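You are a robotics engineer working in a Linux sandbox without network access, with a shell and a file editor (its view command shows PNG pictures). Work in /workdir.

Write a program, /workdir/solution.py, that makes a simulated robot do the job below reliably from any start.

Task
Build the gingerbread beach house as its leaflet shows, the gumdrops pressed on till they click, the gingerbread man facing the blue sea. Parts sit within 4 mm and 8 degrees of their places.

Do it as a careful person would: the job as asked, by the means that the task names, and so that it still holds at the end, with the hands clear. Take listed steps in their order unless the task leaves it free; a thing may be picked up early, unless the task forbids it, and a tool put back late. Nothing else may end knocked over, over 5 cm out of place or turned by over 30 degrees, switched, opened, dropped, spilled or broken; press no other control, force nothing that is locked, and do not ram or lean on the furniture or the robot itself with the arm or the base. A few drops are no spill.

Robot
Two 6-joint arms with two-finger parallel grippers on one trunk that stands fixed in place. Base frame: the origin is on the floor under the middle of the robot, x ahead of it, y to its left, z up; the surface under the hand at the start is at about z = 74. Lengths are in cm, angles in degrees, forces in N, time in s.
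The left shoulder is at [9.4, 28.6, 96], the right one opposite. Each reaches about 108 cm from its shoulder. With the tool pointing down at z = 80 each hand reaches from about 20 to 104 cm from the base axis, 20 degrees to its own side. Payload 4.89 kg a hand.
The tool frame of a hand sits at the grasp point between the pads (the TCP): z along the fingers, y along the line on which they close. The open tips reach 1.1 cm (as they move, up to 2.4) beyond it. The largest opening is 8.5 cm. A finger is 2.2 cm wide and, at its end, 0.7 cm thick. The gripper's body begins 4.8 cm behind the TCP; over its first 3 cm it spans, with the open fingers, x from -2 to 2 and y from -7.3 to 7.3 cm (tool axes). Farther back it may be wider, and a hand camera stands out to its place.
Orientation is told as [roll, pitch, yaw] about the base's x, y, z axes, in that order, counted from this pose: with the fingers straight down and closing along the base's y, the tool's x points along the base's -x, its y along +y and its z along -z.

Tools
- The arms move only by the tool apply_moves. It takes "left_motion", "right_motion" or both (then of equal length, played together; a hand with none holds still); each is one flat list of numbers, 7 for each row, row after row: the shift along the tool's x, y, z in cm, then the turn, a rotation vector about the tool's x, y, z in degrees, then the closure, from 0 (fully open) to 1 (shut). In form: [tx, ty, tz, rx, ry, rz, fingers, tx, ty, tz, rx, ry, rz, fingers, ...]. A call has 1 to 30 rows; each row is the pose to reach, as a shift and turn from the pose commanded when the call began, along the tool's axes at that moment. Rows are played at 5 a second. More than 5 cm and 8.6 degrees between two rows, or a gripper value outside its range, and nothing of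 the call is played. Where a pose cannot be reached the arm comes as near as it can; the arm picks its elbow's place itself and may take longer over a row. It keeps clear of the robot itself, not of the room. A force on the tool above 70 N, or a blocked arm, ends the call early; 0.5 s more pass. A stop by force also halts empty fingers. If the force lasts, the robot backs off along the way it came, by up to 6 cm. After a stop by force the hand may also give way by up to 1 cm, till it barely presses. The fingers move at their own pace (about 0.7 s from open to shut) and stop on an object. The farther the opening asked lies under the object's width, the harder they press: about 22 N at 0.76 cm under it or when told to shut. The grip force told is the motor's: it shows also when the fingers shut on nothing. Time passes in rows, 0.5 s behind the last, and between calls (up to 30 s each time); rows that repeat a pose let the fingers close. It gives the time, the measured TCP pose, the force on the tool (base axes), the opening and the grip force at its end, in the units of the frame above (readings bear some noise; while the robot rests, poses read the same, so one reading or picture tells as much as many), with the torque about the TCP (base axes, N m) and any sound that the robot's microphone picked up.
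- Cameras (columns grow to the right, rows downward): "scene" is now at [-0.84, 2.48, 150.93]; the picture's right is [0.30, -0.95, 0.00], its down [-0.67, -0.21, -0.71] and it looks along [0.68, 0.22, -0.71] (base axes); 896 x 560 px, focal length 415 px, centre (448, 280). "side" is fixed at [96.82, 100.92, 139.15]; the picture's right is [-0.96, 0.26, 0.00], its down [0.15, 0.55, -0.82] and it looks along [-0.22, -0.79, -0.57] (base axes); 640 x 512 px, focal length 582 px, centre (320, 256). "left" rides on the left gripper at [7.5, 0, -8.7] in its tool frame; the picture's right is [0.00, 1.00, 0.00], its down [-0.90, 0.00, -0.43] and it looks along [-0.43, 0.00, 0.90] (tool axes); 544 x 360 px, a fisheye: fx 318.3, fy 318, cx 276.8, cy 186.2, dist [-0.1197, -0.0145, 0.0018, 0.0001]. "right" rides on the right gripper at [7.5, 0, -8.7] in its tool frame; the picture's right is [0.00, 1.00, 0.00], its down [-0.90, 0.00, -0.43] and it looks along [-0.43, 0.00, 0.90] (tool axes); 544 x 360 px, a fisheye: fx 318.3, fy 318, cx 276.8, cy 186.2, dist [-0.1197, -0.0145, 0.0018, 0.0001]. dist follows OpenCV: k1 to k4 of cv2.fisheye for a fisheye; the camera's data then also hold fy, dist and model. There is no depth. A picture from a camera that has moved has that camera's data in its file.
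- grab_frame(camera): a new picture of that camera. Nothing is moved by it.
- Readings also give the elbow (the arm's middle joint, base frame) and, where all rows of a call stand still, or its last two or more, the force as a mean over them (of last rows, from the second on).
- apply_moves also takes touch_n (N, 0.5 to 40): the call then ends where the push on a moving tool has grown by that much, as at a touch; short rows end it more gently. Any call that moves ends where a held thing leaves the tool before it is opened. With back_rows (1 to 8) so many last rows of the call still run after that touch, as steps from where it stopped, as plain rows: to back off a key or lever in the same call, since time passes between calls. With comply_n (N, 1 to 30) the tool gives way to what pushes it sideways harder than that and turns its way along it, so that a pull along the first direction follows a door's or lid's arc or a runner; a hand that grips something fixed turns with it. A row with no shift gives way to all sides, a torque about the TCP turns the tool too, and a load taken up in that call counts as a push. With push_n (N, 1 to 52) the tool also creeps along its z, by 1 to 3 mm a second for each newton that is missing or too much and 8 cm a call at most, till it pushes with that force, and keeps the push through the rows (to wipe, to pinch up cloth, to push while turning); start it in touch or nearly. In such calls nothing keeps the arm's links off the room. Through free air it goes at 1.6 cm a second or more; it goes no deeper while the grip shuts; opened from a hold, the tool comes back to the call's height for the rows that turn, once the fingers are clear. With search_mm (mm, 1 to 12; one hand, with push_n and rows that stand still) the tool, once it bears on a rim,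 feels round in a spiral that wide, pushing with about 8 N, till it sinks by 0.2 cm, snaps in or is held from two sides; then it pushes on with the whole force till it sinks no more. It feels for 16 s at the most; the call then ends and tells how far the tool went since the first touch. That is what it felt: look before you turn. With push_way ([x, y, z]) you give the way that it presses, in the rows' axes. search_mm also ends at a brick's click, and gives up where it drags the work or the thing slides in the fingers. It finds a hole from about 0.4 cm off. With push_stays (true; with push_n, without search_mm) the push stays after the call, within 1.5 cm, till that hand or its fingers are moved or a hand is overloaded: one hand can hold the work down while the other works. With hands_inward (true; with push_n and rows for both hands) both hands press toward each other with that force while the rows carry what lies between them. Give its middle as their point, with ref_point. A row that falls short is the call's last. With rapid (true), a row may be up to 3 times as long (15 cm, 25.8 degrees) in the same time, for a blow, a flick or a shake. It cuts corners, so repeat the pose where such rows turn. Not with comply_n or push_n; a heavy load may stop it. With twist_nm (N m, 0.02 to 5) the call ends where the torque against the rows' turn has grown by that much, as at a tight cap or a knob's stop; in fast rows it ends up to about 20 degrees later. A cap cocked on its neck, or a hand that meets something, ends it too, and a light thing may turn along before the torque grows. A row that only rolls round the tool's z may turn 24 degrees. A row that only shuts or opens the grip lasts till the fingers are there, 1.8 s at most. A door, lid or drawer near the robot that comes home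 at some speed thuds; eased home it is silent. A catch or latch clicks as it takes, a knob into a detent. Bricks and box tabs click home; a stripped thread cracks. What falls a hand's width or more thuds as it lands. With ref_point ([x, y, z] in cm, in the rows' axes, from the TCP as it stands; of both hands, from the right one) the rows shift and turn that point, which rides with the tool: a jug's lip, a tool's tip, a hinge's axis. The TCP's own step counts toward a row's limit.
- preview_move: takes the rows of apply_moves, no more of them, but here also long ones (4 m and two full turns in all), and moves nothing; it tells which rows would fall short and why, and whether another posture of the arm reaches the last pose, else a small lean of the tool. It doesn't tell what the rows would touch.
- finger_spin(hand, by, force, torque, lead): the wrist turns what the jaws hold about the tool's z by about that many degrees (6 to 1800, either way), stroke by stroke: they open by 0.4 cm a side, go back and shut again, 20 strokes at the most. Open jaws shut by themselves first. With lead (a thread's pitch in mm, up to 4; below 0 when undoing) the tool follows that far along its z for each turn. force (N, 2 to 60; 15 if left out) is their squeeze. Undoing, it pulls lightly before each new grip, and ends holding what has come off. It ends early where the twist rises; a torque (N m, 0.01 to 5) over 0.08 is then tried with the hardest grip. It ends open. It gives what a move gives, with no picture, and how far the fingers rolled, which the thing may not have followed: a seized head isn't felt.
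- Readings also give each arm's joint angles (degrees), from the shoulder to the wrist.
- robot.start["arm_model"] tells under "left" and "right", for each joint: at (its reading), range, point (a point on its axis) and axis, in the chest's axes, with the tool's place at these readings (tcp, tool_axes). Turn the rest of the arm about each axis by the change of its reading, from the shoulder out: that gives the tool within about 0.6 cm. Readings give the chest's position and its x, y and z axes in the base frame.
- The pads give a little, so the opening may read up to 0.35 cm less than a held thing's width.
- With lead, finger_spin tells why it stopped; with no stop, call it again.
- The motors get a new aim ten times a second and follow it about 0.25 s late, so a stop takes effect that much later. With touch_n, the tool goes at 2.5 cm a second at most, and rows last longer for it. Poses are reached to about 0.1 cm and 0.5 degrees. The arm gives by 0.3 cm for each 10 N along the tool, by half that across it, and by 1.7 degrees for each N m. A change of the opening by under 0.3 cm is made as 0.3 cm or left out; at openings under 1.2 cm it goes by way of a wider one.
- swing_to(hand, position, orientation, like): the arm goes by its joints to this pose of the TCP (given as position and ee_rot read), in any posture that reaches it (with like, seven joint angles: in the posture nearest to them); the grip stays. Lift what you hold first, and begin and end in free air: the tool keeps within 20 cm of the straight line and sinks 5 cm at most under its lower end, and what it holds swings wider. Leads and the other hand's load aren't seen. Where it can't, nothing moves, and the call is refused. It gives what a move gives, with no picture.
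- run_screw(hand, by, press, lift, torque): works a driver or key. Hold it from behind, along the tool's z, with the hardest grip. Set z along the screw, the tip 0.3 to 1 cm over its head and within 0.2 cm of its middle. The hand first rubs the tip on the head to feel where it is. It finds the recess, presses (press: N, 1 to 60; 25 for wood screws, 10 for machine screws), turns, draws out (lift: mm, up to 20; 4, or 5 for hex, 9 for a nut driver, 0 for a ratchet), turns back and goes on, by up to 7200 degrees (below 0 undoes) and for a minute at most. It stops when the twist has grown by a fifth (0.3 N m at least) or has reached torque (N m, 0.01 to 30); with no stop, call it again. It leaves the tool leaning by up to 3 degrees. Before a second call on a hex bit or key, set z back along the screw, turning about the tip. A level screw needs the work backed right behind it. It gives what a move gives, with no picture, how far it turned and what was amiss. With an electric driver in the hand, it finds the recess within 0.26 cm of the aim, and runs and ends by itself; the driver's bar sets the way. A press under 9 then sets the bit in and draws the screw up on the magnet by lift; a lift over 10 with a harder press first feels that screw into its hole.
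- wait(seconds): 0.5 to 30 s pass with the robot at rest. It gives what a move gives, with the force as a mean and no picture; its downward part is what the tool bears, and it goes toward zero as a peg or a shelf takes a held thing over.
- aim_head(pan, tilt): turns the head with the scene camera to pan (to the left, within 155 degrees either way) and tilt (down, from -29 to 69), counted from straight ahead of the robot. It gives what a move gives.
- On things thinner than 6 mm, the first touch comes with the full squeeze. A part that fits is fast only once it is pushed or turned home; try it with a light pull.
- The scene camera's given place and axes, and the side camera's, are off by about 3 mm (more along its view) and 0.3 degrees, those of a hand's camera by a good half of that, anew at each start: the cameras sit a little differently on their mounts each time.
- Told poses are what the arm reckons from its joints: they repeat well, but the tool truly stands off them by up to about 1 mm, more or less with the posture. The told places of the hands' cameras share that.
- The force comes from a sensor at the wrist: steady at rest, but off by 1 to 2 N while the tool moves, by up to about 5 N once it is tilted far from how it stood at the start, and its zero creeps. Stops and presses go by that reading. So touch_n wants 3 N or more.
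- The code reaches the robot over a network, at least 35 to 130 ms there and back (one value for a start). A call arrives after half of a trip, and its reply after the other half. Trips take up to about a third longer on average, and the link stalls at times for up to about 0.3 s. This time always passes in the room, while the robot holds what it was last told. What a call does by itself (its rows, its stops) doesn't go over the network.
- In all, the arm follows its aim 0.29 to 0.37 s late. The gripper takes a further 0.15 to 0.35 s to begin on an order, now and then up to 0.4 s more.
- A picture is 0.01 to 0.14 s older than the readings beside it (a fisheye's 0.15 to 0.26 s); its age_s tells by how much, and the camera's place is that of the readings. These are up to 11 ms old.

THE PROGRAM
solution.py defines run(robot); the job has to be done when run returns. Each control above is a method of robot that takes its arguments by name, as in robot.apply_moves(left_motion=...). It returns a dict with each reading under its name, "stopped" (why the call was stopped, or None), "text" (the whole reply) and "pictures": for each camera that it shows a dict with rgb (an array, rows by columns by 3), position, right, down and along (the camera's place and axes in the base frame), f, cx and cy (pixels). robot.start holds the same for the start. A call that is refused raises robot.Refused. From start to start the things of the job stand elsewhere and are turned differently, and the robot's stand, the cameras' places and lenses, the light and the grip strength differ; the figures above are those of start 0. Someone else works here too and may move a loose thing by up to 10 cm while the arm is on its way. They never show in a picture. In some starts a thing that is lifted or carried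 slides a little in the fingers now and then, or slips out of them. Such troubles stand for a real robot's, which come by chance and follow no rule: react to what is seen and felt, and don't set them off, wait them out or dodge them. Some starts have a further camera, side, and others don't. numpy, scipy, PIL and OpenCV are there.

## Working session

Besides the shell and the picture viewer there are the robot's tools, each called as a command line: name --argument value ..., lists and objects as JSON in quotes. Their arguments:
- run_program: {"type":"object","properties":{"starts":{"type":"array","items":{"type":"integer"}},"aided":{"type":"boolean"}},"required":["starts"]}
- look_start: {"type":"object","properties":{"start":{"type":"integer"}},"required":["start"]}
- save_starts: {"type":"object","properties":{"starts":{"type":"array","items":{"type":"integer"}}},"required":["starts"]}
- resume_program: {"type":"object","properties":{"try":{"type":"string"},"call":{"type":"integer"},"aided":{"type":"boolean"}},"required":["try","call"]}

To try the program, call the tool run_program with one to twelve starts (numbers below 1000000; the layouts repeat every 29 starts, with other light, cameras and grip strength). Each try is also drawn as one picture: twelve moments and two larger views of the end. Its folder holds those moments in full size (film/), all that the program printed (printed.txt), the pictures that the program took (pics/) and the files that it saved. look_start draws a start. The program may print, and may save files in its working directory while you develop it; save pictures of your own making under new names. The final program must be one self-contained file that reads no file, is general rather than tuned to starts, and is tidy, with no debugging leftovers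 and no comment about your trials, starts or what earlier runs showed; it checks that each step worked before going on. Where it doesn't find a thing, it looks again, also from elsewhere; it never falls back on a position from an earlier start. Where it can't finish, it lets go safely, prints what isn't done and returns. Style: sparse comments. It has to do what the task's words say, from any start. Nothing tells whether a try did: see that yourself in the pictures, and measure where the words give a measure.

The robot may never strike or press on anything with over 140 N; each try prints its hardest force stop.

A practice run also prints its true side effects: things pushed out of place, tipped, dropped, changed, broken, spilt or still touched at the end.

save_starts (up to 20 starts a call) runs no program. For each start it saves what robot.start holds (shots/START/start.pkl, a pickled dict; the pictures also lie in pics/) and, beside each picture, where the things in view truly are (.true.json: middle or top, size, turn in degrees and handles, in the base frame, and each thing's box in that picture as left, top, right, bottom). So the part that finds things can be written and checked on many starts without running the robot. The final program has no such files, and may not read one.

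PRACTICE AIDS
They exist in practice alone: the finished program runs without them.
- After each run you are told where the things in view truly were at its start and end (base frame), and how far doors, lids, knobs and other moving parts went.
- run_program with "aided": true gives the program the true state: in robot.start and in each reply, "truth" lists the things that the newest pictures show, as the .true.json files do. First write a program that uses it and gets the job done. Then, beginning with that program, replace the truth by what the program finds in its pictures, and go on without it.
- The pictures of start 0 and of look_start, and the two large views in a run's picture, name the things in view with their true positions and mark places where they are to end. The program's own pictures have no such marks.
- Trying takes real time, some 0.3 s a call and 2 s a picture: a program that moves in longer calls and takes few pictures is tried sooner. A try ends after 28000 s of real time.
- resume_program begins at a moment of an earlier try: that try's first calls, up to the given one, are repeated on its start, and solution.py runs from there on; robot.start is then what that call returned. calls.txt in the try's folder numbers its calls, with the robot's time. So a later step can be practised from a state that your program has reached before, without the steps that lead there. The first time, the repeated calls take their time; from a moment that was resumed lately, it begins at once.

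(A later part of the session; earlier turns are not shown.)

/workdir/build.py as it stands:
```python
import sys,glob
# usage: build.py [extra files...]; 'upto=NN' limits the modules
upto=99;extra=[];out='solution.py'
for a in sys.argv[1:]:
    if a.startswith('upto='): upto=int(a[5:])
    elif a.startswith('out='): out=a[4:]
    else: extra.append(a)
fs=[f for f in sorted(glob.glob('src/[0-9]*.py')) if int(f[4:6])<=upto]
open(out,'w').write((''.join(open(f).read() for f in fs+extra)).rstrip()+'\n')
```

```bash
cd /workdir && cat src/40_plan.py
```

```text
# ---------------------------------------------------------------- choosing grasps

TILTS = (0, 8, -8, 14, -14, 20, -20, 26, -26, 32, -32, 38, -38, 44, -44, 50, -50, 56, -56)
SPARE, BACK = 1.2, 3.5
COMFORT = np.array([0.2, 0.7, 0.9, 0.9, 1.2, 1.2, 1.5, 1.5, 1.8])
PAD = np.array(list(itertools.product(np.linspace(-1.1, 1.1, 12), np.linspace(0, 3.7, 38))))


def backed(pose, by):
    return shifted(pose, -by * pose[:3, 2])


def height_along(pose, width, cloud):
    """How far the points near the fingertips reach up along the fingers."""
    tips = apply(pose, (0, 0, tip_depth(width)))
    return ((tips - cloud) @ pose[:3, 2])[np.linalg.norm(cloud - tips, axis=1) < 4].max(initial=0)


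def grasp_pose(band, width, yaw, tilt):
    """The tool pose, over a part's origin, whose pads cover the band of heights evenly."""
    sin, cos = np.sin(np.radians(tilt)), np.cos(np.radians(tilt))
    tip = band[0] + 1.1 * abs(sin)
    ahead, heights = PAD[:, 0] * cos - PAD[:, 1] * sin, tip + PAD[:, 0] * sin + PAD[:, 1] * cos
    return frame(yaw=yaw) @ tool((-ahead[heights < band[1]].mean(), 0, tip), 0, tilt) @ frame((0, 0, -tip_depth(width)))


class Grasp:
    """A tool pose in a part's frame, the part's width there, the fingers' opening for it and its drawback."""

    def __init__(self, pose, width, spare=SPARE, drawback=0.0, rough=False):
        self.pose, self.width, self.opening, self.rough = pose, width, width + spare, rough
        self.drawback = drawback + 3 * (SPARE - spare)


def grasps(kind, pose, snug=False):
    """All grasps from which a part can be stood upright; snug ones are off centre, shallow or barely open."""
    if pose[2, 2] > 0.6 or kind.wing:
        widths = {yaw: kind.widths[None] for yaw in np.arange(0, 360, 7.5 if snug else 15)} if None in kind.widths else kind.widths
        low, high = kind.band
        shifts = [(0, 0), (-0.5, 0), (0.5, 0)] + [(0, 1.0)] * (high - low > 2)
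        variants = list(itertools.product(shifts, (SPARE, 0.65))) if snug else [((0, 0), SPARE)]
        return [Grasp(frame(yaw=yaw) @ frame((ahead, 0, 0)) @ grasp_pose((low + up, high), width, 0, tilt), width, spare,
                      3 * abs(ahead) + 5 * up)
                for yaw, width in widths.items() for tilt in TILTS + (4, -4, 11, -11, 17, -17) * snug
                for (ahead, up), spare in variants if not (ahead or up) or abs(tilt) < 35]
    if not kind.flank or pose[2, 2] < -0.6:
        return []
    width, underside = kind.widths[None], frame(yaw=underside_of(kind, pose))
    return [Grasp(underside @ tool((kind.girth - 0.1, 0, kind.flank), 0, tilt) @ frame((1.1, 0, -tip_depth(width)), turn),
                  width, spare)
            for tilt in ((61, 65) if kind.top < 3 else (40, 46, 52, 58)) for turn in (0, 180) for spare in (SPARE, 0.65)]


def underside_of(kind, pose):
    """The direction, about a lying part's z axis, in which its underside faces."""
    angle = np.degrees(np.arctan2(-pose[2, 1], -pose[2, 0]))
    return 90 * np.sign(angle) if kind.symmetry else angle


def lying_grasps(kind, pose):
    """Grasps of a part that has fallen over; a round one that is upside down is taken so as to lay it on its side."""
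    if pose[2, 2] < -0.6 and kind.flank:
        width = kind.widths[None]
        return [Grasp(frame((0, 0, 0.7), roll=180) @ tool((0, 0, 0), yaw, tilt) @ frame((0, 0, -tip_depth(width))), width)
                for yaw in range(0, 360, 15) for tilt in (42, -42, 48, -48)]
    if abs(pose[2, 2]) > 0.6:
        return []
    lying, band = frame(yaw=underside_of(kind, pose), pitch=-90), (max(0.1 - kind.girth, -0.5), 0.3)
    return [Grasp(lying @ frame((z, x, 0)) @ grasp_pose(band, width, yaw + turn, tilt), width, spare, rank / 2)
            for rank, (x, z, yaw, width) in enumerate(kind.spans) for turn in (0, 180)
            for tilt in (TILTS[:7] if kind.flank else [0]) for spare in (SPARE, 0.65)]


def rough_grasps(kind, pose):
    """Grasps from above across whatever a part offers as it rests; they hold well enough to carry it into the open."""
    cloud = apply(pose, np.concatenate([solid.surface(0.2) for solid in kind.solids]))
    lowest, options = cloud[:, 2].min() + 0.12, {}
    for yaw in range(0, 180, 10):
        axes = frame(cloud.mean(0) * [1, 1, 0], yaw)
        local = apply(inverse(axes), cloud)
        for x, depth in itertools.product(np.arange(local[:, 0].min(), local[:, 0].max() + 0.3, 0.5), (1.1, 2.0)):
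            lane = local[abs(local[:, 0] - x) < 1.5]
            tip = max(lane[:, 2].max() - depth, lowest)
            padded = lane[(abs(lane[:, 0] - x) < 0.8) & (lane[:, 2] > tip + 0.25)]
            if not len(padded):
                continue
            near, far = padded[:, 1].min(), padded[:, 1].max()
            first, second = (padded[abs(padded[:, 1] - y) < 0.06] for y in (near, far))
            askew = cKDTree(first[:, ::2]).query(second[:, ::2])[0].min() / max(far - near, 0.1)
            wedge = np.ptp(lane[lane[:, 2] > tip - 0.1, 1]) - (far - near)
            if 0.45 < far - near < FULL_OPENING - 0.7 and askew < 0.8 and wedge < 0.3:
                at, band = axes @ frame((x, (near + far) / 2, 0)), (tip, min(padded[:, 2].max(), tip + 1.5))
                bite = min(first[:, 2].max(), second[:, 2].max()) - tip
                options[yaw, x, tip] = at, band, far - near, bite, abs(x) + 8 * askew + 6 * wedge
    return [Grasp(inverse(pose) @ at @ grasp_pose(band, width, turn, tilt), width, spare,
                  drawback + 10 * max(0.5 - bite + abs(tilt) / 100, 0), True)
            for at, band, width, bite, drawback in options.values() for turn in (0, 180) for tilt in (0, 14, -14, 26, -26)
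            for spare in (SPARE, 0.65) if width + spare < FULL_OPENING]


def corner_grasps():
    """Grasps of the deck's handle from any side; they hold well enough to drag it."""
    corners = DECK.solids[1].rings[0]
    return [Grasp(grasp_pose(DECK.band, width, yaw, tilt), width)
            for yaw in range(0, 360, 10) for width in [np.ptp(apply(frame(yaw=-yaw), corners)[:, 1])] for tilt in TILTS]


def turns(kind):
    count = kind.symmetry or 24
    return [frame(yaw=360 * i / count) for i in range(count)]


class Site:
    """Rates tool poses near some spots: reach, lean, and room on the way down.

    things and clutter are points to keep clear of; floor gives the ground's height under and
    round points; snags are tool poses, each with a radius, at which a grasp has failed before.
    """

    def __init__(self, things, clutter, floor, snags, spots, rise):
        cloud = np.concatenate([things, clutter])
        self.cloud = cloud[cKDTree(spots).query(cloud)[0] < 24]
        self.things, self.floor, self.snags, self.rise, self.costs = things[::4], floor, snags, rise, {}
        self.ground = floor(things, 0).max()

    def cost(self, pose, opening):
        key = (np.round(pose, 2) + 0.0).tobytes(), opening
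        if key not in self.costs:
            self.costs[key] = self.rate(pose, opening)
        return self.costs[key]

    def rate(self, pose, opening):
        top = shifted(pose, self.rise * UP)
        snags = sum(np.linalg.norm(snag[:3, 3] - pose[:3, 3]) < radius and abs(snag[:3, 1] @ pose[:3, 1]) > 0.95
                    for snag, radius in self.snags)
        if not all(map(reachable, (pose, top, backed(pose, BACK)))) or pose[2, 2] > -0.4 or snags > 1:
            return np.inf
        tips = fingertips(pose, opening)
        if (tips[:, 2] < self.floor(tips, 0.1) - 0.05).any():
            return np.inf
        rooms = np.full(len(COMFORT), 2.0)
        rooms[-1] = min(height_over(pose, opening, self.ground)[1] - 0.5, wrist_room(pose, self.things, self.ground + 4))
        hover = backed(top, BACK)
        for passed in (pose, backed(pose, 2.5), backed(pose, 5), top, backed(top, BACK / 2), hover, shifted(hover, 3 * UP)):
            rooms = np.minimum(rooms, clearances(passed, opening, self.cloud))
            if rooms.min() <= 0.1:
                return np.inf
        stretch, _, roll = posture(top)
        tightness = (np.maximum(1 - rooms / COMFORT, 0) ** 2).max()
        low_camera = max(-pose[2, 0] - 0.45, 0)
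        doubts = snags + int((tips[:, 2] < self.floor(tips, 0.5) - 0.05).any())
        return ((leaning(pose) / 30) ** 2 + 4 * low_camera + 8 * tightness + 6 * doubts
                + max(stretch - 78, 0) / 3 + abs(roll) / 200)


def best_grasp(options, own, pose, places, here, there):
    """The cheapest (cost, grasp, place) that works both where the part is and where it goes."""
    rated = [(here.cost(pose @ grasp.pose, grasp.opening) + grasp.drawback, grasp) for grasp in options]
    best = (np.inf, None, None)
    for cost, grasp in sorted(rated, key=lambda entry: entry[0]):
        if cost >= best[0]:
            break
        if clearances(grasp.pose, grasp.opening, own).min() > 0.08:
            for place in places:
                total = cost + there.cost(place @ grasp.pose, grasp.opening)
                if total < best[0]:
                    best = (total, grasp, place)
    return best
```

```bash
cd /workdir && cat src/50_task.py
```

```text
# ---------------------------------------------------------------- the workshop: finding and moving things


class Part:
    """A part where it was last seen; below floor it is hidden, and it comes free when lifted by sunk."""

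    def __init__(self, kind, pose, share, floor):
        self.kind, self.pose, self.share, self.floor = kind, pose, share, floor
        self.sunk = max(floor - self.cloud()[:, 2].min(), 0)
        self.home, self.step, self.place, self.lost = None, None, None, False

    def cloud(self):
        return apply(self.pose, self.kind.cloud)

    def middle(self):
        return apply(self.pose, self.kind.middle)


class Workshop:
    """Knows where things are and moves the hand among them."""

    def __init__(self, robot):
        self.robot = robot
        self.hand, self.helper = Hand(robot, "left"), Hand(robot, "right")
        self.mount = inverse(self.hand.pose) @ View(robot.start["pictures"]["left"]).told
        self.fix, self.balance = np.eye(4), 1.0
        self.ground = 74.9
        self.board = self.mat = self.table = self.held = self.passed = self.in_hand = self.grasp = None
        self.snags, self.misfits, self.first_scan, self.rescan, self.stale = [], Counter(), [], [], False
        self.parts, self.fixed, self.clutter = [], [np.zeros((1, 3))], np.zeros((0, 3))

    def things(self, but=None):
        helper = [hand_cloud(self.helper.pose, self.helper.width)] if self.passed else []
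        return np.concatenate(self.fixed + helper + [self.others(but)])

    def others(self, but):
        return np.concatenate([np.zeros((1, 3))] + [part.cloud() for part in self.parts if part is not but and not part.lost])

    def unblocked(self, views, part):
        target, others = part.cloud(), self.others(part)
        return [view.unblocked(target, others) for view in views]

    def floor(self, points, margin):
        return self.ground - MAT * (outside_by(self.mat, points) > margin)

    def site(self, but, spots, rise):
        return Site(self.things(but), self.clutter, self.floor, self.snags, np.array(spots), rise)

    # ---- moving

    def room_check(self):
        """A test of whether the hand and its load have room at a pose."""
        things, opening = self.things(self.held), max(self.hand.opening, self.hand.width)
        cloud = np.concatenate([things, self.clutter])
        tree = cKDTree(cloud)
        load = apply(self.in_hand, self.held.kind.cloud[::3]) if self.held else np.zeros((0, 3))

        def clear(pose):
            carried = apply(pose, load)
            return (min(height_over(pose, opening, self.ground)) > 1.0 and clearances(pose, opening, cloud).min() > 1.0
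                    and wrist_room(pose, things[::4], self.ground + 4) > 0 and (carried[:, 2] > self.ground + 1.5).all()
                    and np.isinf(tree.query(carried, distance_upper_bound=1.5)[0]).all())

        return clear

    def go(self, poses, **options):
        """Follows the poses; any stop is a setback."""
        done = self.hand.follow(poses, **options)
        self.check_hold()
        if not done:
            raise Setback("the hand was stopped on its way")

    def check_hold(self):
        if self.held and not self.hand.holds():
            part, self.held = self.held, None
            part.pose, part.lost = self.hand.pose @ self.in_hand, True
            raise Setback(f"the {part.kind.name} left the fingers")

    def travel(self, goal):
        """Goes up, across and down, no higher than the things on the way call for."""
        start, clear = self.hand.pose, self.room_check()
        for lift in np.arange(0, 27, 1.5):
            level = min(start[2, 3], goal[2, 3]) + lift
            first, last = (within_reach(shifted(pose, max(level - pose[2, 3], 0) * UP)) for pose in (start, goal))
            if all(clear(within_reach(pose)) for pose in between(first, last, 1.5)):
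                break
        rise = between(start, first, 3) if difference(start, first)[0] > 0.01 else []
        self.go(rise + [within_reach(pose) for pose in between(first, last, 4)] + between(last, goal, 2.5) + [goal])

    # ---- looking

    def snap(self):
        view = View(self.robot.grab_frame(camera="left")["pictures"]["left"], self.balance)
        view.pose = view.told @ self.fix
        view.hide_fingers(view.told @ inverse(self.mount), self.hand.width)
        return view

    def look_from(self, pose):
        clear = self.room_check()
        for _ in range(20):
            pose = within_reach(pose)
            if clear(pose):
                break
            pose = shifted(pose, UP)
        self.travel(pose)
        return self.snap()

    def look_at(self, point, yaw, distance, tilt=0):
        """Takes a picture with the camera aimed at the point."""
        for more in range(0, 22, 3):
            pose = tool((0, 0, 0), yaw, tilt + more * np.sign(np.cos(np.radians(yaw))))
            pose = shifted(pose, point - apply(pose @ self.mount, (0, 0, distance)))
            if reachable(pose, 0.5):
                break
        return self.look_from(pose)

    def beside(self, pose):
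        """A pose some way to the side, for a second view of what lies under this one."""
        clear = self.room_check()
        sides = [shifted(pose @ frame((0, y, 0)), 2 * UP) for y in (-8, 8)]
        return min(sides, key=lambda side: (not reachable(side), not clear(side), difference(side, self.hand.pose)[0]))

    def spot_board(self, slices):
        slices.free[outside_by(self.mat, slices.points) > 0] = 0
        matches = slices.find(BOARD, frame((0, 0, self.ground + BOARD.stand)))
        if not matches:
            raise Trouble("the board is not in sight")
        return matches[0][1]

    def glance(self):
        """Finds the mat and the board roughly, with the head's camera."""
        view = View(self.robot.grab_frame(camera="scene")["pictures"]["scene"])
        balance_on_mat([view])
        slices = Slices([view], frame((75, 20, 0)), 100, 120, 0.5)
        self.mat = slices.mat(self.ground)
        return self.spot_board(slices)

    def find_board(self):
        """Finds the board and calibrates the hand's camera on it; gives the views taken."""
        self.helper.move(tool(RIGHT_ASIDE, 0))
        self.travel(tool(ASIDE, 0))
        board = self.glance()
        for _ in range(3):
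            aimed = board
            views = [self.look_at(apply(aimed, (3.6, -0.8, 0)), yaw, distance, tilt) for yaw, distance, tilt in (
                (100, 24, 0), (55, 23, -10), (5, 23, 0), (-45, 22, -15), (-45, 27, 15), (-100, 23, 0), (-150, 24, -10))]
            self.balance *= balance_on_mat(views)
            board = self.spot_board(Slices(views, aimed, 64, 64))
            self.balance *= balance_on_sand(views, board)
            board = refine(BOARD.openings, board, views, freedom(1.5, (0, 0, 5)), 1.2)[0]
            board, fix, share = calibrate(board, views)
            log('board', board[:3, 3], heading(board), fix[:3, 3], share, difference(aimed, board))
            if share > 0.8 and difference(aimed, board)[0] < 5:
                self.board, self.fix, self.ground = board, fix, board[2, 3] - BOARD.stand
                self.fixed = [apply(board, BOARD.cloud)]
                return views
        raise Trouble("the board was not found")

    def mat_frame(self):
        """The mat's middle, with x along its length, and its length and width."""
        sides = np.roll(self.mat, -1, 0) - self.mat
        lengths = np.linalg.norm(sides, axis=1)
        long = sides[lengths.argmax()]
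        centre = frame((*self.mat.mean(0), self.ground), np.degrees(np.arctan2(long[1], long[0])))
        return centre @ frame(yaw=180 * (centre[0, 1] < 0)), lengths.max(), lengths.min()

    def over_mat(self, views, margin, cell=0.25):
        centre, length, width = self.mat_frame()
        return Slices(views, centre, length + 2 * margin, width + 2 * margin, cell)

    def scan_mat(self):
        """Looks the whole mat over from three directions."""
        centre, length, width = self.mat_frame()
        spots = [(0.4, 0.25, 0), (0.35, -0.3, 0), (0.1, -0.1, 0), (-0.25, -0.25, 0)]
        spots += [(x, y, 90) for y, order in ((0.25, 1), (-0.25, -1)) for x in np.linspace(0.4, -0.4, 5)[::order]]
        spots += [(0.42, -0.25, 180), (0.3, 0.25, 180), (0.05, -0.3, 180), (-0.3, -0.35, 180), (-0.35, -0.05, 180), (-0.3, 0.2, 180)]
        return [self.look_at(apply(centre, (x * length, y * width, 0)), (heading(centre) + turn + 180) % 360 - 180, 29)
                for x, y, turn in spots]

    def credible(self, part):
        """Whether a fitted part rests on something and is not inside a known thing."""
        cloud = part.cloud()
        gaps = cKDTree(self.others(None) if part.floor else self.things()).query(cloud)[0]
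        least, most = ((cloud[:, 2] - self.floor(cloud, margin)).min() for margin in (0.5, -0.5))
        rests = part.floor or (most > -0.6 and min(least, gaps.min()) < 0.45)
        if self.table is not None and self.table.query(part.middle()[:2])[0] > 1.5 + part.kind.size / 5:
            return False
        return rests and np.mean(gaps[cloud[:, 2] > np.percentile(cloud[:, 2], 60) - 0.05] < 0.35) < 0.15

    def is_new(self, part):
        """Whether a fitted part is more than a pattern that the first scan showed there already."""
        then, now = (refine(part.kind.shapes, part.pose, nearest_views(views, part.middle(), 7), freedom(0.1, 1), 0.25,
                            frame(part.middle()), part.floor, telling=0.7)[1] for views in (self.first_scan, self.rescan))
        log('new?', then, now, unkit(part.middle()))
        return not self.rescan or then < max(0.25, 0.7 * now)

    def sightings(self, kind, views, matches, count, least=0.5):
        """The likeliest parts of a kind, not known yet, among matches (score, pose, floor; None for any attitude)."""
        rated = []
        for score, pose, floor in matches:
            near = self.unblocked(nearest_views(views, apply(pose, kind.middle), 7), Part(kind, pose, 0, 0.0))
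            fits = [Part(kind, *fit, floor or 0.0) for fit in settle(kind, pose, near, floor)] if len(near) >= 2 else []
            rated += [(score * part.share ** 4, part) for part in fits if self.credible(part)][:1]
        log('sightings', kind.name, [(round(float(m), 2), round(float(p.share), 2), round(np.degrees(np.arccos(p.pose[2, 2].clip(-1, 1))))) for m, p in sorted(rated, key=lambda e: -e[0])[:4]])
        found = []
        for merit, part in sorted(rated, key=lambda entry: -entry[0]):
            known = [other for other in self.parts + found if other.kind is kind and not other.lost]
            apart = all(np.linalg.norm(other.middle() - part.middle()) > 1.2 + kind.girth for other in known)
            if len(found) < count and part.share > least and apart and self.is_new(part):
                found.append(part)
        for part in found:
            if kind is MAN:
                part.pose = face_forward(part.pose, nearest_views(views, part.middle(), 14))
            elif kind is RIDGE:
                part.pose = part.pose @ frame(roll=np.degrees(np.arctan2(-part.pose[2, 1], part.pose[2, 2])))
            part.home = part.pose if part.floor else None
        return found

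    def as_packed(self, kind):
        return frame((0, 0, self.ground + kind.stand)), 0.0 if kind.holder is None else self.ground + min(HOLDER + 0.15, kind.top + 0.4)

    def survey(self, views):
        """Finds the parts of the kit and what stands round the mat."""
        scan = self.scan_mat()
        slices = self.over_mat(views + scan, 7)
        self.mat = slices.mat(self.ground)
        slices.free[outside_by(self.mat, slices.points) > 6] = 0
        slices.exclude(self.fixed[0])
        for kind in (DECK, ROOF, PALM, GABLE, WALL, SURFBOARD, TRUNK, MAN, STILT, RIDGE, RED_DROP, GREEN_DROP):
            count = sum(step.kind is kind for step in STEPS)
            for part in self.sightings(kind, slices.views, slices.matches(kind, [self.as_packed(kind)], count), count):
                log('found', kind.name, part.share, unkit(part.pose[:3, 3]), heading(part.pose), np.degrees(np.arccos(part.pose[2, 2].clip(-1, 1))))
                self.parts.append(part)
                slices.exclude(part.cloud())
                if part.home is not None:
                    self.fixed.append(apply(part.home, kind.holder))
        self.first_scan = [view.without(self.others(None), 0.4) for view in scan]
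        self.map_clutter(self.over_mat(slices.views, 20, 1.0))

    def map_clutter(self, slices):
        """Whatever is not bare table beside and behind the mat counts as tall."""
        for part in self.parts:
            slices.exclude(part.cloud(), 2.0)
        behind = apply(inverse(slices.centre), slices.points)[..., 1] > 3 - self.mat_frame()[2] / 2
        taken = (slices.cut("sand", self.ground - MAT) < 0.45) & (outside_by(self.mat, slices.points) > 1)
        self.table = cKDTree(slices.points[ndimage.binary_opening(~taken), :2])
        depth = ndimage.distance_transform_edt(ndimage.binary_opening(taken & behind & (slices.free > 0), iterations=2))
        self.clutter = np.concatenate([
            slices.points[(depth >= ring) & (depth < ring + 1.2)] * [1, 1, 0] + (self.ground + height) * UP
            for height in range(0, 33, 2) for ring in [max(1, (height - 6) / 2.5)]])

    def look_alikes(self, kind, scan):
        """Points of the known things that show in a kind's colour."""
        clouds = [apply(self.board, SEA.surface(0.4))] + self.fixed[1:] + [part.cloud() for part in self.parts if not part.lost]
        return np.concatenate([np.zeros((1, 3))] + [cloud for cloud in clouds if 0.6 < sum(
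            pick(view.map(kind.tint), view.project(cloud)).mean() for view in nearest_views(scan, cloud.mean(0), 4))])

    def resting(self, kind):
        """A kind's rests on each level that it may have come down on, and the one in its holder."""
        levels = [self.ground - MAT, self.ground, self.board[2, 3], self.board[2, 3] + FLOOR]
        return [(shifted(rest, level * UP), None if kind.size > 2 else 0.0) for rest in kind.rests() for level in levels] + [self.as_packed(kind)]

    def level_of(self, step):
        """The height under which a step's part is hidden in its place."""
        return self.board[2, 3] + FLOOR * (step.base is DECK) - 0.01

    def open_steps(self):
        return [step for step in STEPS if not any(part.step is step for part in self.parts)]

    def hunches(self, kind):
        """Matches for a lost part that has come down in its holder, or in or on its place."""
        matches = [(0.3, part.home, self.as_packed(kind)[1]) for part in self.parts if part.kind is kind and part.home is not None]
        for step in [step for step in self.open_steps() if step.kind is kind][:1]:
            place = self.board @ step.place
            matches += [(0.3, place, self.level_of(step)), (0.3, shifted(place, step.rim * UP), 0.0)]
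        return matches

    def examine(self, kind, spot, views, masked):
        """The part, if any, that the views show round a spot, resting in any way; masked are the views without known things."""
        side, tree = 1.6 * kind.size + 7, cKDTree(self.things())
        slices = Slices(masked, frame(spot), side, side, 0.2 if kind.size < 9 else 0.3)
        slices.free[np.linalg.norm((slices.points - spot)[..., :2], axis=2) > 2 + kind.size / 3] = 0
        matches = slices.matches(kind, self.resting(kind), 1)
        matches += [match for match in self.hunches(kind) if np.linalg.norm(apply(match[1], kind.middle) - spot) < 3]
        if kind.size > 2:
            heights = np.arange(round(self.ground - 1.6, 1), spot[2] + 0.7 * kind.size + 2, slices.cell)
            blocked = lambda points: (points[..., 2] < self.floor(points, 0) - 0.2) | (tree.query(points, distance_upper_bound=0.3)[0] < 1)
            matches += [(*match, None) for match in slices.fill(kind, heights, blocked, 10)]
        return self.sightings(kind, views, matches, 1, 0.36)

    def likely_spots(self, kind, scan, alike):
        """Where the scan shows a kind's colour that neither the look-alikes nor the first scan explain."""
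        masked = [view.without(alike, 0.45) for view in scan]
        for view, before in zip(masked, self.first_scan):
            view.before = before if self.rescan else None
        slices = self.over_mat(masked, 14, 0.3)
        slices.free[self.table.query(slices.points[..., :2])[0] > 1.5] = 0
        matches = slices.matches(kind, self.resting(kind), 3) + self.hunches(kind)
        rated = [(part.share, part.middle()) for part in self.sightings(kind, scan, matches, 2, 0.3)]
        for spot in slices.blobs(kind, self.ground, 5):
            if max(rated, key=lambda entry: entry[0], default=[0])[0] < 0.65:
                rated += [(part.share, part.middle()) for part in self.examine(kind, spot, scan, nearest_views(masked, spot, 9))] or [(0, spot)]
        return [spot for _, spot in sorted(rated, key=lambda entry: -entry[0])]

    def search(self, kind, scan, part=None):
        """Looks for a missing part all over the table, closely at the likeliest spots; one that is found replaces the lost one."""
        alike, found, tried = self.look_alikes(kind, scan), [], []
        self.rescan = scan if part else []
        for spot in self.likely_spots(kind, scan, alike):
            if all(fit.share < 0.55 for fit in found) and all(np.linalg.norm(spot - other) > 2.5 for other in tried):
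                tried.append(spot)
                views = [self.look_at(spot, yaw, 23, tilt) for yaw, tilt in ((-150, 10), (-100, 20), (-50, 0), (0, 20), (50, 10), (100, 20))]
                views += nearest_views(scan, spot, 3)
                found += self.examine(kind, spot, views, [view.without(alike, 0.35) for view in views])
        for best in sorted(found, key=lambda fit: fit.share)[-1:]:
            if part:
                self.parts.remove(part)
                best.home = part.home
                if np.linalg.norm(best.middle() - part.middle()) < 0.3:
                    best.share = min(best.share, part.share) / 2
            log('refound', kind.name, best.share, unkit(best.middle()), heading(best.pose), np.degrees(np.arccos(best.pose[2, 2].clip(-1, 1))))
            self.parts.append(best)

    def spares(self, kind):
        return [self.passed] if self.passed else [part for part in self.parts if part.kind is kind and not part.step and not part.lost]

    def take_stock(self, wanted=None):
        """Looks the table over again and searches for the parts that are not where they were, and for the kind wanted."""
        self.hand.opening, self.stale = FULL_OPENING, False
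        log('SCAN', self.robot.pics)
        scan = [self.look_from(view.told @ inverse(self.mount)) for view in self.first_scan]
        loose = [part for part in self.parts if part.lost or not (part.step or part is self.passed)]
        for part in sorted(loose, key=lambda part: not part.lost):
            if not part.lost:
                views = self.unblocked(nearest_views(scan, part.middle(), 7), part)
                share = refine(part.kind.shapes, part.pose, views, freedom(0.2, 2), 0.4, frame(part.middle()), part.floor)[1]
                log('stock', part.kind.name, share, part.share)
                part.lost = share < 0.55 * part.share
            if part.lost:
                self.search(part.kind, scan, part)
        if wanted and not self.spares(wanted):
            self.search(wanted, scan)
```

```bash
cd /workdir && sed -n 1,260p src/60_build.py
```

```text
# ---------------------------------------------------------------- building

PECKS = [(0, 0), (0.13, 0), (-0.13, 0), (0.07, 0.12), (-0.07, -0.12), (-0.07, 0.12), (0.07, -0.12), (0.26, 0), (-0.26, 0),
         (0.2, 0.13), (-0.2, -0.13), (-0.2, 0.13), (0.2, -0.13), (0, 0.24), (0, -0.24), (0.4, 0), (-0.4, 0)]


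class Builder(Workshop):
    """Carries the leaflet's steps out."""

    def base_of(self, step):
        return next((part for part in self.parts if part.kind is step.base and part.step), None)

    def frame_of(self, step):
        """The board's frame as the part that carries this step tells it."""
        base = self.base_of(step)
        if base is None:
            return self.board
        if base.kind is DECK:
            told = base.pose @ inverse(base.step.place)
            return frame((*told[:2, 3], self.board[2, 3]), heading(self.board) + (heading(told) - heading(self.board) + 90) % 180 - 90)
        top = (0, 0, base.kind.top)
        return shifted(self.board, (apply(base.pose, top) - apply(self.board @ base.step.place, top)) * [1, 1, 0])

    # ---- planning

    def plan(self, part, places, rim, extra=()):
        """The best (cost, grasp, place) for taking a part to one of the places."""
        here = self.site(part, [part.middle()], part.sunk + 0.5)
        there = self.site(part, [place[:3, 3] for place in places], rim + 1.2)
        for snug in (False, True):
            best = best_grasp([*grasps(part.kind, part.pose, snug), *extra], part.kind.cloud, part.pose, places, here, there)
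            if best[0] < 6:
                break
        return best

    def free_places(self, part, pose, share=1.0):
        """Roomy places on the mat, within easy reach, for a part that is turned from pose by a share of the way to rest."""
        kind, rest = part.kind, part.kind.eased(pose, share)
        tree = cKDTree(self.things(part)[:, :2])
        outline = kind.cloud[::len(kind.cloud) // 60 + 1]
        grid = itertools.product(*(np.arange(lo, hi, 2.5) for lo, hi in zip(self.mat.min(0), self.mat.max(0))))
        rated = []
        for spot in (spot for spot in grid if outside_by(self.mat, np.array(spot)) < -2):
            for yaw in range(0, 360, 30):
                place = frame((*spot, self.ground), yaw) @ rest
                points = apply(place, outline)
                room = min(tree.query(points[:, :2])[0].min(), 2 - outside_by(self.mat, points).max(), max(4.0, 0.7 * kind.top))
                far = np.linalg.norm(place[:2, 3] - SHOULDER[:2])
                if room > 0.8:
                    rated.append((max(far - 80, 0) / 8 + np.linalg.norm(place[:2, 3] - pose[:2, 3]) / 25 - room, place))
        places = [place for _, place in sorted(rated, key=lambda entry: entry[0])[:200]]
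        if kind.flank and places:
            site = self.site(part, [place[:3, 3] for place in places], 0.5)
            places.sort(key=lambda place: all(site.cost(place @ grasp.pose, grasp.opening) > 4 for grasp in grasps(kind, place)))
        return [place @ turn for place in places[:10] for turn in turns(kind)] if pose[2, 2] < -0.6 else places[:36]

    # ---- handling

    def look_again(self, part, hover):
        """Goes to hover over a part, measures it closely and checks that it is still there."""
        kind = part.kind
        first = self.look_from(self.beside(hover))
        self.travel(hover)
        views = self.unblocked([first, self.snap()], part)
        level = leaning(part.pose) < 2
        pose, share = refine(kind.shapes, part.pose, views, freedom((0.3, 0.3, 0.1), (0.2, 0.2, 2) if level else 3),
                             0.35, frame(part.middle()), part.floor)
        log('relook', share, agreement(kind, pose, views[-1], part.floor), part.share, pose[:3, 3] - part.pose[:3, 3], rotation_vector(pose @ inverse(part.pose)))
        if min(share, agreement(kind, pose, views[-1], part.floor)) < 0.68 * part.share:
            part.lost = True
            raise Setback(f"the {kind.name} is not where it was")
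        if share > 0.45:
            part.pose = pose

    def reach_for(self, part, grasp):
        """Brings the open fingers round a part."""
        hand, kind = self.hand, part.kind
        over = height_along(part.pose @ grasp.pose, grasp.width, part.cloud())
        hand.opening = max(grasp.opening, 3.5)
        self.look_again(part, within_reach(backed(part.pose @ grasp.pose, over + 3)))
        goal, hand.opening = part.pose @ grasp.pose, grasp.opening
        self.go(between(hand.pose, backed(goal, over + 0.8), 1.5) + [backed(goal, over + 0.8)])
        hand.follow([backed(goal, by) for by in np.arange(over + 0.3, 0, -0.5)] + [goal] * 2, touch_n=5)
        log('at grasp', (goal - hand.pose)[:3, 3])
        self.grasp = grasp
        if difference(hand.pose, goal)[0] > 0.35:
            part.lost = True
            self.snags.append((goal, 0.4))
            raise Setback(f"the fingers did not get round the {kind.name}")

    def fetch(self, part, grasp):
        """Grips a part and lifts it clear."""
        hand, kind = self.hand, part.kind
        self.reach_for(part, grasp)
        hand.grip(max(grasp.width - kind.squeeze, 0))
        missed = not (hand.holds() and abs(hand.width - grasp.width + 0.08) < 0.3) or hand.stopped
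        if missed or grasp.rough:
            self.snags.append((hand.pose, 1.6 if grasp.rough else 0.4))
        if missed:
            part.lost = True
            raise Setback(f"the fingers missed the {kind.name}")
        self.held, self.in_hand = part, inverse(hand.pose) @ part.pose
        self.in_hand[1, 3] = inverse(grasp.pose)[1, 3]
        log.watch = kind.name
        self.dismiss_helper()
        top = shifted(hand.pose, (part.sunk + 0.5) * UP)
        part.floor, part.sunk, clear = 0.0, 0.0, within_reach(backed(top, BACK))
        self.go(between(hand.pose, top, 0.6) + between(top, clear, 1.5))

    def hand_over(self, slanted):
        """Passes the held cookie to the right hand, which then holds it upright for a new grip."""
        part, helper = self.held, self.helper
        x, z, tilt = part.kind.wing
        wing = tool((x, 0, z), 0, tilt) @ frame((0, 0, -tip_depth(0.6)))
        self.travel(slanted @ inverse(self.in_hand))
        helper.opening, self.passed = 2.4, part
        helper.move(backed(MEETING @ SLANT @ wing, 9), rest=1)
        if helper.move(MEETING @ SLANT @ wing, step=0.6, rest=2, touch_n=5):
            helper.grip(0.15)
        if not helper.holds():
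            self.dismiss_helper()
            raise Setback(f"the right hand missed the {part.kind.name}")
        self.release(slanted, 0.0, 0.0)
        self.go(between(self.hand.pose, backed(self.hand.pose, 10), 3))
        helper.move(MEETING @ wing, rest=1)
        part.pose, part.share = MEETING @ inverse(MEETING @ SLANT) @ slanted, 0.3
        if not helper.holds():
            part.lost = True
            self.dismiss_helper()
            raise Setback(f"the {part.kind.name} left the right hand")

    def dismiss_helper(self):
        if self.passed:
            self.helper.grip(2.4)
            self.helper.move(backed(self.helper.pose, 9), step=1.5)
            self.helper.move(tool(RIGHT_ASIDE, 0))
            self.passed = None

    def hover_over(self, place, rim):
        """Carries the held part over its place; a flat one is measured anew in the fingers."""
        kind = self.held.kind
        self.travel(within_reach(backed(shifted(place @ inverse(self.in_hand), (rim + 1.2) * UP), BACK)))
        view = self.snap()
        if kind.girth > 2:
            carried = view.told @ inverse(self.mount)
            pose, share = refine(kind.shapes, carried @ self.in_hand, [view], freedom((0.3, 0.08, 0.3), (0.7, 3, 0.7)),
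                                 0.6, carried @ frame((0, 0, 2)), squash=0.03)
            slid, turned = difference(carried @ self.in_hand, pose)
            log('in hand', share, (inverse(carried) @ pose - self.in_hand)[:3, 3], rotation_vector(inverse(carried) @ pose @ inverse(self.in_hand)))
            if share > 0.6 and (slid > 0.25 or turned > 2):
                self.in_hand = inverse(carried) @ pose
        return view

    def turn_true(self, place):
        """Turns the held part on its pin by as much as it has twisted in the fingers."""
        pose, share = refine(self.held.kind.shapes, place, [self.snap()], freedom(0.1, (1, 1, 8)), 0.7)
        error = rotation_vector(inverse(pose) @ place)[2]
        log('twisted', share, error)
        if share > 0.5 and abs(error) > 2:
            self.go(between(self.hand.pose, place @ frame(yaw=error) @ inverse(place) @ self.hand.pose, 1.0))

    def lower(self, place, rim):
        """Feels the held part down into its place; gives how far short it stopped, or None on the rim."""
        hand, kind = self.hand, self.held.kind
        seat = place @ inverse(self.in_hand)
        ahead = unit(np.cross(seat[:3, 1], UP))
        entered, slid = min(rim, 2.4) - 0.45, 0.0

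        def short():
            self.check_hold()
            return hand.pose[2, 3] - seat[2, 3] - slid

        def sink(along, across, start, end=-0.4):
            offset, raised = along * ahead + across * np.cross(UP, ahead), shifted(hand.pose, (start - short()) * UP)
            rise = between(hand.pose, raised, 0.4) + [raised] if start > short() else []
            heights = np.linspace(start + slid, end, max(int((start + slid - end) / 0.2), 0) + 2)
            hand.follow(rise + [shifted(seat, offset + height * UP) for height in heights], touch_n=4)
            log('short', (along, across), short(), (hand.pose - seat)[:2, 3])

        def coax():
            if short() > min(entered, 0.3):
                hand.push_down(6, rows=10, comply_n=1.5)
                log('short', 'pushed', short(), (hand.pose - seat)[:2, 3])

        arrived = hand.follow(between(hand.pose, shifted(seat, (rim + 1.2) * UP), 0.5), touch_n=6)
        sink(0, 0, short() + (-0.2 if arrived else 0.6), rim + 0.3)
        if not hand.stopped:
            sink(0, 0, short(), 0.0 if kind is RIDGE and not rim else -0.4)
        if short() > rim + 2.2:
            return None
        # The grip narrows the deck, so that it may drop over its pins only when let go.
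        if not rim or kind is DECK:
            return short()
        coax()
        if short() > entered and kind is not WALL:
            # The face beside the hole tells how far the part has slid down in the fingers.
            sink(0, 0.5, short() + rim + 0.4)
            slid = max(short() - rim, 0)
            self.in_hand = inverse(shifted(seat, slid * UP)) @ place
        deepest = np.inf
        for along, across in PECKS:
            if short() > entered:
                sink(along, across, max(short(), rim) + 0.4)
                if short() < deepest - 0.12:
                    coax()
                deepest = min(deepest, short())
        return short() if short() <= entered else None

    def let_go(self, part):
        hand = self.hand
        clear = backed(hand.pose, height_along(hand.pose, hand.width, part.cloud()) + 3)
        hand.grip(self.grasp.opening)
        self.go([within_reach(pose) for pose in between(hand.pose, clear, 1.2) + [clear] * 2])

    def release(self, place, floor, sunk):
        part, self.held = self.held, None
        part.pose, part.floor, part.sunk = place, floor, sunk
        log.watch = None
        self.let_go(part)

    def put_aside(self):
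        """Puts the held part back in its holder or down on the mat."""
        part = self.held
        pose = self.hand.pose @ self.in_hand
        for places, rim in (([] if part.home is None else [part.home @ turn for turn in turns(part.kind)], HOLDER),
                            (self.free_places(part, pose), 0), (self.free_places(part, pose, 0.5), 0)):
            if places:
                site = self.site(part, [place[:3, 3] for place in places], rim + 1.2)
                cost, place = min(((site.cost(place @ inverse(self.in_hand), self.grasp.opening), place) for place in places),
                                  key=lambda entry: entry[0])
                if cost < np.inf and self.set_down(place, rim):
                    return
        raise Trouble(f"there is no place to put the {part.kind.name} down")

    def set_down(self, place, rim):
        self.hover_over(place, rim)
        if self.lower(place, rim) is None:
            self.go(between(self.hand.pose, within_reach(shifted(self.hand.pose, 2 * UP)), 0.5))
            return False
        self.release(place, self.as_packed(self.held.kind)[1] if rim else 0.0, rim)
        self.stale = True
        return True

    def press(self, part, high, forces):
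        """Presses on a part's top with the shut fingers, harder till it clicks; gives how high it then stands."""
        hand = self.hand
        top, rise = apply(part.pose, (0, 0, part.kind.top)), max(high, 0.5) + 1.2
        site = self.site(part, [top], rise)
        poses = [tool(top, yaw, tilt) @ frame((0, 0, -tip_depth(0))) for yaw in range(-180, 180, 15) for tilt in TILTS[:7]]
        goal = min(poses, key=lambda pose: site.cost(pose, 0.0) + np.linalg.norm(tool_angles(pose) - tool_angles(hand.pose)) / 90)
        hand.opening = 0.0
        self.travel(shifted(goal, rise * UP))
        touched = not hand.move(shifted(goal, -0.5 * UP), step=0.25, rest=1, touch_n=4)
        for force in forces:
            if touched and "snap" not in hand.heard:
                hand.push_down(force)
        high = hand.pose[2, 3] - goal[2, 3]
        log('pressed', high, hand.heard)
        self.go([within_reach(shifted(hand.pose, up * UP)) for up in (0.5, 1.2, 2.5)])
        hand.opening = 3.5
```

```bash
cd /workdir && sed -n 261,500p src/60_build.py
```

```text
        self.go([within_reach(shifted(hand.pose, 1.5 * UP))] * 4)
        return high

    def drag(self, deck):
        """Draws the deck nearer, where no square grip reaches its handle; tells whether it could."""
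        hand, site = self.hand, self.site(deck, [deck.middle()], 0.5)
        inward = np.degrees(np.arctan2(*(SHOULDER - deck.middle())[1::-1]))
        tree, cloud = cKDTree(self.things(deck)[:, :2]), deck.cloud()[::5]
        shifts = [frame(yaw=inward + turn)[:3, 0] * length for length in (4.5, 3) for turn in (0, 15, -15, 30, -30, 45, -45)]
        for shift in (shift for shift in shifts if tree.query((cloud + shift)[:, :2])[0].min() > 1.5):
            cost, grasp, place = best_grasp(corner_grasps(), DECK.cloud, deck.pose, [shifted(deck.pose, shift)], site, site)
            if grasp is not None:
                log('\nSTEP drag', cost, tool_angles(deck.pose @ grasp.pose), grasp.width, shift)
                self.reach_for(deck, grasp)
                for opening in np.arange(grasp.width - 0.3, 1.1, -0.32):
                    if hand.squeeze < 5:
                        hand.grip(opening)
                hand.move(shifted(hand.pose, shift), step=0.4, rest=1, touch_n=8)
                deck.pose, deck.lost, self.stale = place, True, True
                self.let_go(deck)
                return True
        return False

    def sits(self, part, place, views):
        """Fits a part where it was left; tells whether the views show it in its place."""
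        kind, centre, views = part.kind, frame(part.middle()), self.unblocked(views, part)
        pose, part.share = refine(kind.shapes, part.pose, views, freedom(0.4, (3, 3, 3 if kind.symmetry else 0)), 0.5, centre, part.floor)
        held_still = refine(kind.shapes, place, views, freedom(0.03, 0.4), 0.2, centre, part.floor)[1]
        off = apply(pose, kind.middle) - apply(place, kind.middle)
        log('placed', part.share, off @ self.board[:3, :3], rotation_vector(pose @ inverse(place)) @ self.board[:3, :3], held_still)
        slack = 0.42 if kind in (DECK, GABLE, WALL) else min(0.28 + 0.05 * self.misfits[kind], 0.42)
        fits = np.hypot(*off[:2]) < slack and abs(off[2]) < 0.42 and difference(place, pose)[1] < 6 and part.share > 0.45
        if not fits and held_still > max(0.82 * part.share, 0.42):
            pose, fits = place, True
        if part.share > 0.6:
            part.pose = pose
        return fits

    def inspect(self, part, place, views):
        """Checks that a part sits in its place, from more sides where the views leave doubt."""
        if self.sits(part, place, views):
            return
        yaw = tool_angles(self.hand.pose)[0]
        if self.sits(part, place, views + [self.look_at(part.middle(), (yaw + turn + 180) % 360 - 180, 22) for turn in (70, -70)]):
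            return
        part.lost = part.share <= 0.6
        if part.lost:
            self.take_stock()
        if not part.lost or part not in self.parts:
            self.misfits[part.kind] += 1
            raise Setback(f"the {part.kind.name} does not sit in its place")
        part.lost = False
        print(f"The {part.kind.name} cannot be made out in its place, nor anywhere else.")

    # ---- the steps

    def choose(self, step):
        """The free part that is easiest to bring to the step's place, with its plan."""
        if self.stale or not self.spares(step.kind):
            self.take_stock(step.kind)
        if not self.spares(step.kind):
            raise Trouble(f"the {step.kind.name} is nowhere to be seen")
        places = [shifted(self.frame_of(step) @ step.place, step.drop * UP) @ turn for turn in turns(step.kind)]
        return min(((part, self.plan(part, places, step.rim)) for part in self.spares(step.kind)), key=lambda entry: entry[1][0])

    def ways_to_rearrange(self, part):
        """Yields (places, rim, further grasps), the best way first."""
        kind, lying = part.kind, lying_grasps(part.kind, part.pose)
        if lying and kind.wing and kind is self.open_steps()[0].kind:
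            yield [MEETING @ SLANT @ frame(yaw=yaw) for yaw in (0, 180)], 0, lying
        if part.home is not None and difference(part.home, part.pose)[0] > 1:
            yield [part.home @ turn for turn in turns(kind) + [frame(yaw=180)]], HOLDER, []
        if not kind.wing:
            yield self.free_places(part, part.pose), 0, lying
        if not part.floor and part is not self.passed:
            rough = rough_grasps(kind, part.pose)
            for share in (1.0, 0.5, 0.0):
                yield self.free_places(part, part.pose, share), 0, rough

    def rearrange(self, part):
        """Brings a part to where it is easier to take; tells whether a grasp for that was found."""
        for places, rim, extra in self.ways_to_rearrange(part):
            _, grasp, place = self.plan(part, places, rim, extra) if places else (0, None, None)
            if grasp is not None:
                log('\nSTEP rearrange', part.kind.name, unkit(part.middle()), unkit(place[:3, 3]), tool_angles(part.pose @ grasp.pose), tool_angles(place @ grasp.pose), grasp.drawback, grasp.width, len(extra))
                self.fetch(part, grasp)
                if difference(place, MEETING)[0] < 1:
                    self.hand_over(place)
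                elif not self.set_down(place, rim):
                    raise Setback(f"the {part.kind.name} could not be put down")
                return True
        return False

    def make_room(self, part):
        """Sets a neighbour aside that keeps the hand from a part; tells whether there was one."""
        options = grasps(part.kind, part.pose, True) + lying_grasps(part.kind, part.pose) + rough_grasps(part.kind, part.pose)
        loose = [other for other in self.parts if not (other.step or other.lost or other is part)]
        for other in sorted(loose, key=lambda other: np.linalg.norm(other.middle() - part.middle()))[:4]:
            other.lost = True
            site = self.site(part, [part.middle()], part.sunk + 0.5)
            other.lost = False
            if any(site.cost(part.pose @ grasp.pose, grasp.opening) < np.inf for grasp in options) and self.rearrange(other):
                return True
        return False

    def attempt(self, step):
        """Tries a step once; tells whether it is done."""
        kind = step.kind
        for ridge in (part for part in self.parts if part.kind is RIDGE and kind is ROOF and not part.lost):
            if ridge.pose[2, 3] > self.ground + APEX:
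                ridge.step = None
                if self.rearrange(ridge):
                    return False
        part, (cost, grasp, place) = self.choose(step)
        if grasp is None and not self.passed:
            self.stale = True
            part, (cost, grasp, place) = self.choose(step)
        if cost > 9 and kind is DECK and part.pose[2, 3] < self.ground + 0.5 and self.drag(part):
            return False
        if grasp is None:
            spares = self.spares(kind)
            if any(map(self.rearrange, spares)) or any(map(self.make_room, spares)):
                return False
            raise Trouble(f"the {kind.name} cannot be gripped where it lies")
        log('\nSTEP', kind.name, cost, unkit(part.pose[:3, 3]), tool_angles(part.pose @ grasp.pose), tool_angles(place @ grasp.pose), grasp.drawback)
        self.fetch(part, grasp)
        self.hand.heard = ""
        view = self.hover_over(place, step.rim)
        if step.base is BOARD:
            board, share = refine(BOARD.openings, self.board, [view], freedom((0.05, 0.05, 0), (0, 0, 0.1)), 0.25, frame(place[:3, 3]))
            log('board again', share, (board @ inverse(self.board) @ place - place)[:3, 3])
            if share > 0.4:
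                place = board @ inverse(self.board) @ place
        short = self.lower(place, step.rim)
        if short is None:
            raise Setback(f"the {kind.name} did not go into its place")
        if kind is PALM:
            self.turn_true(place)
        place, short = shifted(place, -step.drop * UP), short + step.drop
        self.release(place, self.level_of(step), step.rim)
        if kind in (RED_DROP, GREEN_DROP):
            short = self.press(part, short, (12, 18, 26, 36, 48))
        elif step.rim and short > 0.3:
            short = self.press(part, short, (6,))
        if step.rim and short > 0.4:
            part.pose = shifted(place, short * UP)
        if "snap" not in self.hand.heard or kind not in (RED_DROP, GREEN_DROP):
            self.inspect(part, place, [self.snap(), self.look_from(self.beside(self.hand.pose))])
        part.step, part.place = step, place
        return True

    def recover(self):
        """Frees the hand after a setback."""
        hand = self.hand
        if self.held:
            hand.move(within_reach(shifted(hand.pose, 2 * UP)), step=0.5, touch_n=8)
            self.check_hold()
            self.put_aside()
        else:
            hand.grip(max(hand.opening, hand.width + SPARE))
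            hand.move(within_reach(backed(hand.pose, 4)), step=1.0)
        if self.passed:
            self.helper.grip(0.15)
            self.passed.lost = not self.helper.holds()
            if self.passed.lost:
                self.dismiss_helper()

    def carry_out(self, step):
        upset = False
        for _ in range(14):
            try:
                if upset:
                    self.recover()
                upset = False
                if self.attempt(step):
                    return
            except Setback as why:
                print(f"Trying again: {why}.")
                log('SETBACK', why)
                upset = self.stale = True
        raise Trouble(f"the {step.kind.name} would not go into its place")

    def review(self):
        """Looks the finished work over; a loose part that has left its place counts as not done."""
        self.hand.opening = FULL_OPENING
        views = [self.look_at(apply(self.board, spot), yaw, 27, tilt) for spot, yaw, tilt in (
            ((11, -2, 6), 60, 0), ((11, -2, 6), -20, 10), ((5, 0, 9), -45, 0), ((0, 0, 11), -45, -10), ((0, 0, 11), -120, 0))]
        for part in list(self.parts):
            if part.step and part.kind in (ROOF, RIDGE, TRUNK, PALM, MAN, SURFBOARD):
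                log('review', part.kind.name)
                try:
                    self.inspect(part, part.place, views)
                except Setback as why:
                    print(f"Trying again: {why}.")
                    log('SETBACK', why)
                    part.step = None

    def build(self):
        self.survey(self.find_board())
        for _ in range(3):
            if self.open_steps():
                while self.open_steps():
                    self.carry_out(self.open_steps()[0])
                self.review()

    def withdraw(self):
        """Puts down what the hand still holds and takes it away from the work."""
        hand, mishaps = self.hand, (Setback, Trouble, self.robot.Refused)
        with suppress(*mishaps):
            self.recover()
        with suppress(*mishaps):
            if self.held:
                hand.move(shifted(hand.pose, (self.ground - hand.pose[2, 3]) * UP), step=0.4, touch_n=4)
                self.release(hand.pose @ self.in_hand, 0.0, 0.0)
        with suppress(*mishaps):
            self.travel(tool(ASIDE, 0))
        with suppress(*mishaps):
            if self.passed:
                self.helper.move(tool(MEETING[:3, 3], 0))
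                self.helper.move(tool((*MEETING[:2, 3], self.ground), 0), step=0.5, touch_n=4)
                self.dismiss_helper()


def run(robot):
    builder = Builder(robot)
    try:
        builder.build()
    except (Setback, Trouble, robot.Refused) as why:
        print(f"Stopped: {why}.")
        log('TROUBLE', why)
    builder.withdraw()
    undone = [step.kind.name for step in builder.open_steps()]
    print(f"Not done: {', '.join(undone)}." if undone else "The beach house is built.")
```

```bash
cd /workdir && export OMP_NUM_THREADS=1 && python3 build.py out=sol.py && ls runs | tail -30 && cat exp/r.sh exp/sum.sh exp/v.sh && cat exp/t42.py | head -60
```

```text
021_start202
022_start197
022_start198
023_start203
023_start204
023_start205
023_start206
023_start207
023_start208
023_start209
023_start210
023_start211
023_start212
024_start197
025_start213
025_start214
025_start215
025_start216
025_start217
025_start218
025_start219
025_start220
026_start213
026_start214
026_start216
026_start217
026_start218
026_start219
026_start221
026_start222
#!/bin/bash
cd /workdir; f=$1; shift; PYTHONPATH=/workdir:/workdir/exp:$PYTHONPATH python3 exp/$f.py "$@"
#!/bin/bash
# one line per step
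grep -E "^STEP|^short|^placed|^pressed|^in hand|^relook|^board again|SETBACK|TROUBLE|^refound|^twisted|Error" $1/log.txt | awk '/^STEP/{printf "\n%s %s:",substr($2,1,6),substr($3,1,5);next} /^short/{n=split($0,a," ");printf " s%s",a[n-1];next} /^relook/{printf " R%s/%s/%s",$2,$3,$4;next} /^board again/{next} /^placed/{printf " P%s%s",$2,$3;next} /^pressed/{printf " p%s%s",$2,$3;next} /^in hand/{printf " H%s%s%s",$3,$4,$5;next} {printf " | %s",$0}';echo
#!/bin/bash
# compact log: v.sh RUNDIR FROMCALL TOCALL
awk -v a=${2:-0} -v b=${3:-99999} '/^  #/{n=substr($1,2)+0} n>=a&&n<=b' $1/log.txt | grep -v -E "pic left|^found|^stock|^board |^END|^$| w 8\.[45]" | sed -E 's/stopped in row ([0-9]+) \(left hand\): the held thing left the tool[^H]*/LEFT(\1) /; s/ t[0-9]+\/[0-9]+//; s/  +/ /g' | cut -c1-${4:-170}
# replay of find_board + survey from the recorded pictures: t42 MODULE RUNS...
import sys,importlib,pickle,time,glob;sys.path.insert(0,'/workdir')
import numpy as np, common as cm
S=importlib.import_module(sys.argv[1]);S.unkit=cm.unkit
import os
def lg(*a):
    if os.environ.get('V'): print(*[np.round(x,2) if isinstance(x,(np.ndarray,float)) else x for x in a])
S.log=lg
MOUNT0=S.frame((7.51,0,-8.75));MOUNT0[:3,:3]=np.array([[0,1,0],[-.9026,0,-.4305],[-.4305,0,.9026]]).T
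class Done(Exception): pass
def replay(run):
    b=S.Builder.__new__(S.Builder);n=[0]
    class R:
        def grab_frame(s,camera): n[0]+=1;return {'pictures':{camera:cm.pic(run,n[0])}}
    class H:
        width=8.5
        def move(s,*a,**k): pass
    b.robot=R();b.hand=b.helper=H();b.mount=MOUNT0;b.fix=np.eye(4);b.balance=1.0;b.ground=74.9
    b.board=b.mat=b.table=b.held=b.passed=None;b.snags=[];b.parts=[];b.fixed=[np.zeros((1,3))];b.clutter=np.zeros((0,3));b.stale=False;b.first_scan=[];b.rescan=[]
    b.travel=lambda *a:None;b.look_from=lambda *a:b.snap()
    b.survey(b.find_board());return b
if __name__=='__main__':
  res={}
  for run in sys.argv[2:]:
    t=time.time()
    try: b=replay(run)
    except Exception as e: print(run,'EXC',repr(e));continue
    print(run[5:],len(b.parts),round(time.time()-t),len(b.clutter),np.round(b.mat_frame()[1:]).astype(int).tolist(),' '.join(f"{p.kind.name[:2]}{p.share:.2f}"+(f'/{np.degrees(np.arccos(p.pose[2,2])):.0f}' if p.pose[2,2]<.998 else '') for p in b.parts).replace('0.','.'),flush=True)
    pickle.dump([(p.kind.name,p.pose,p.share) for p in b.parts],open(f'exp/sv_{sys.argv[1]}_{run[5:]}.pkl','wb'))
```

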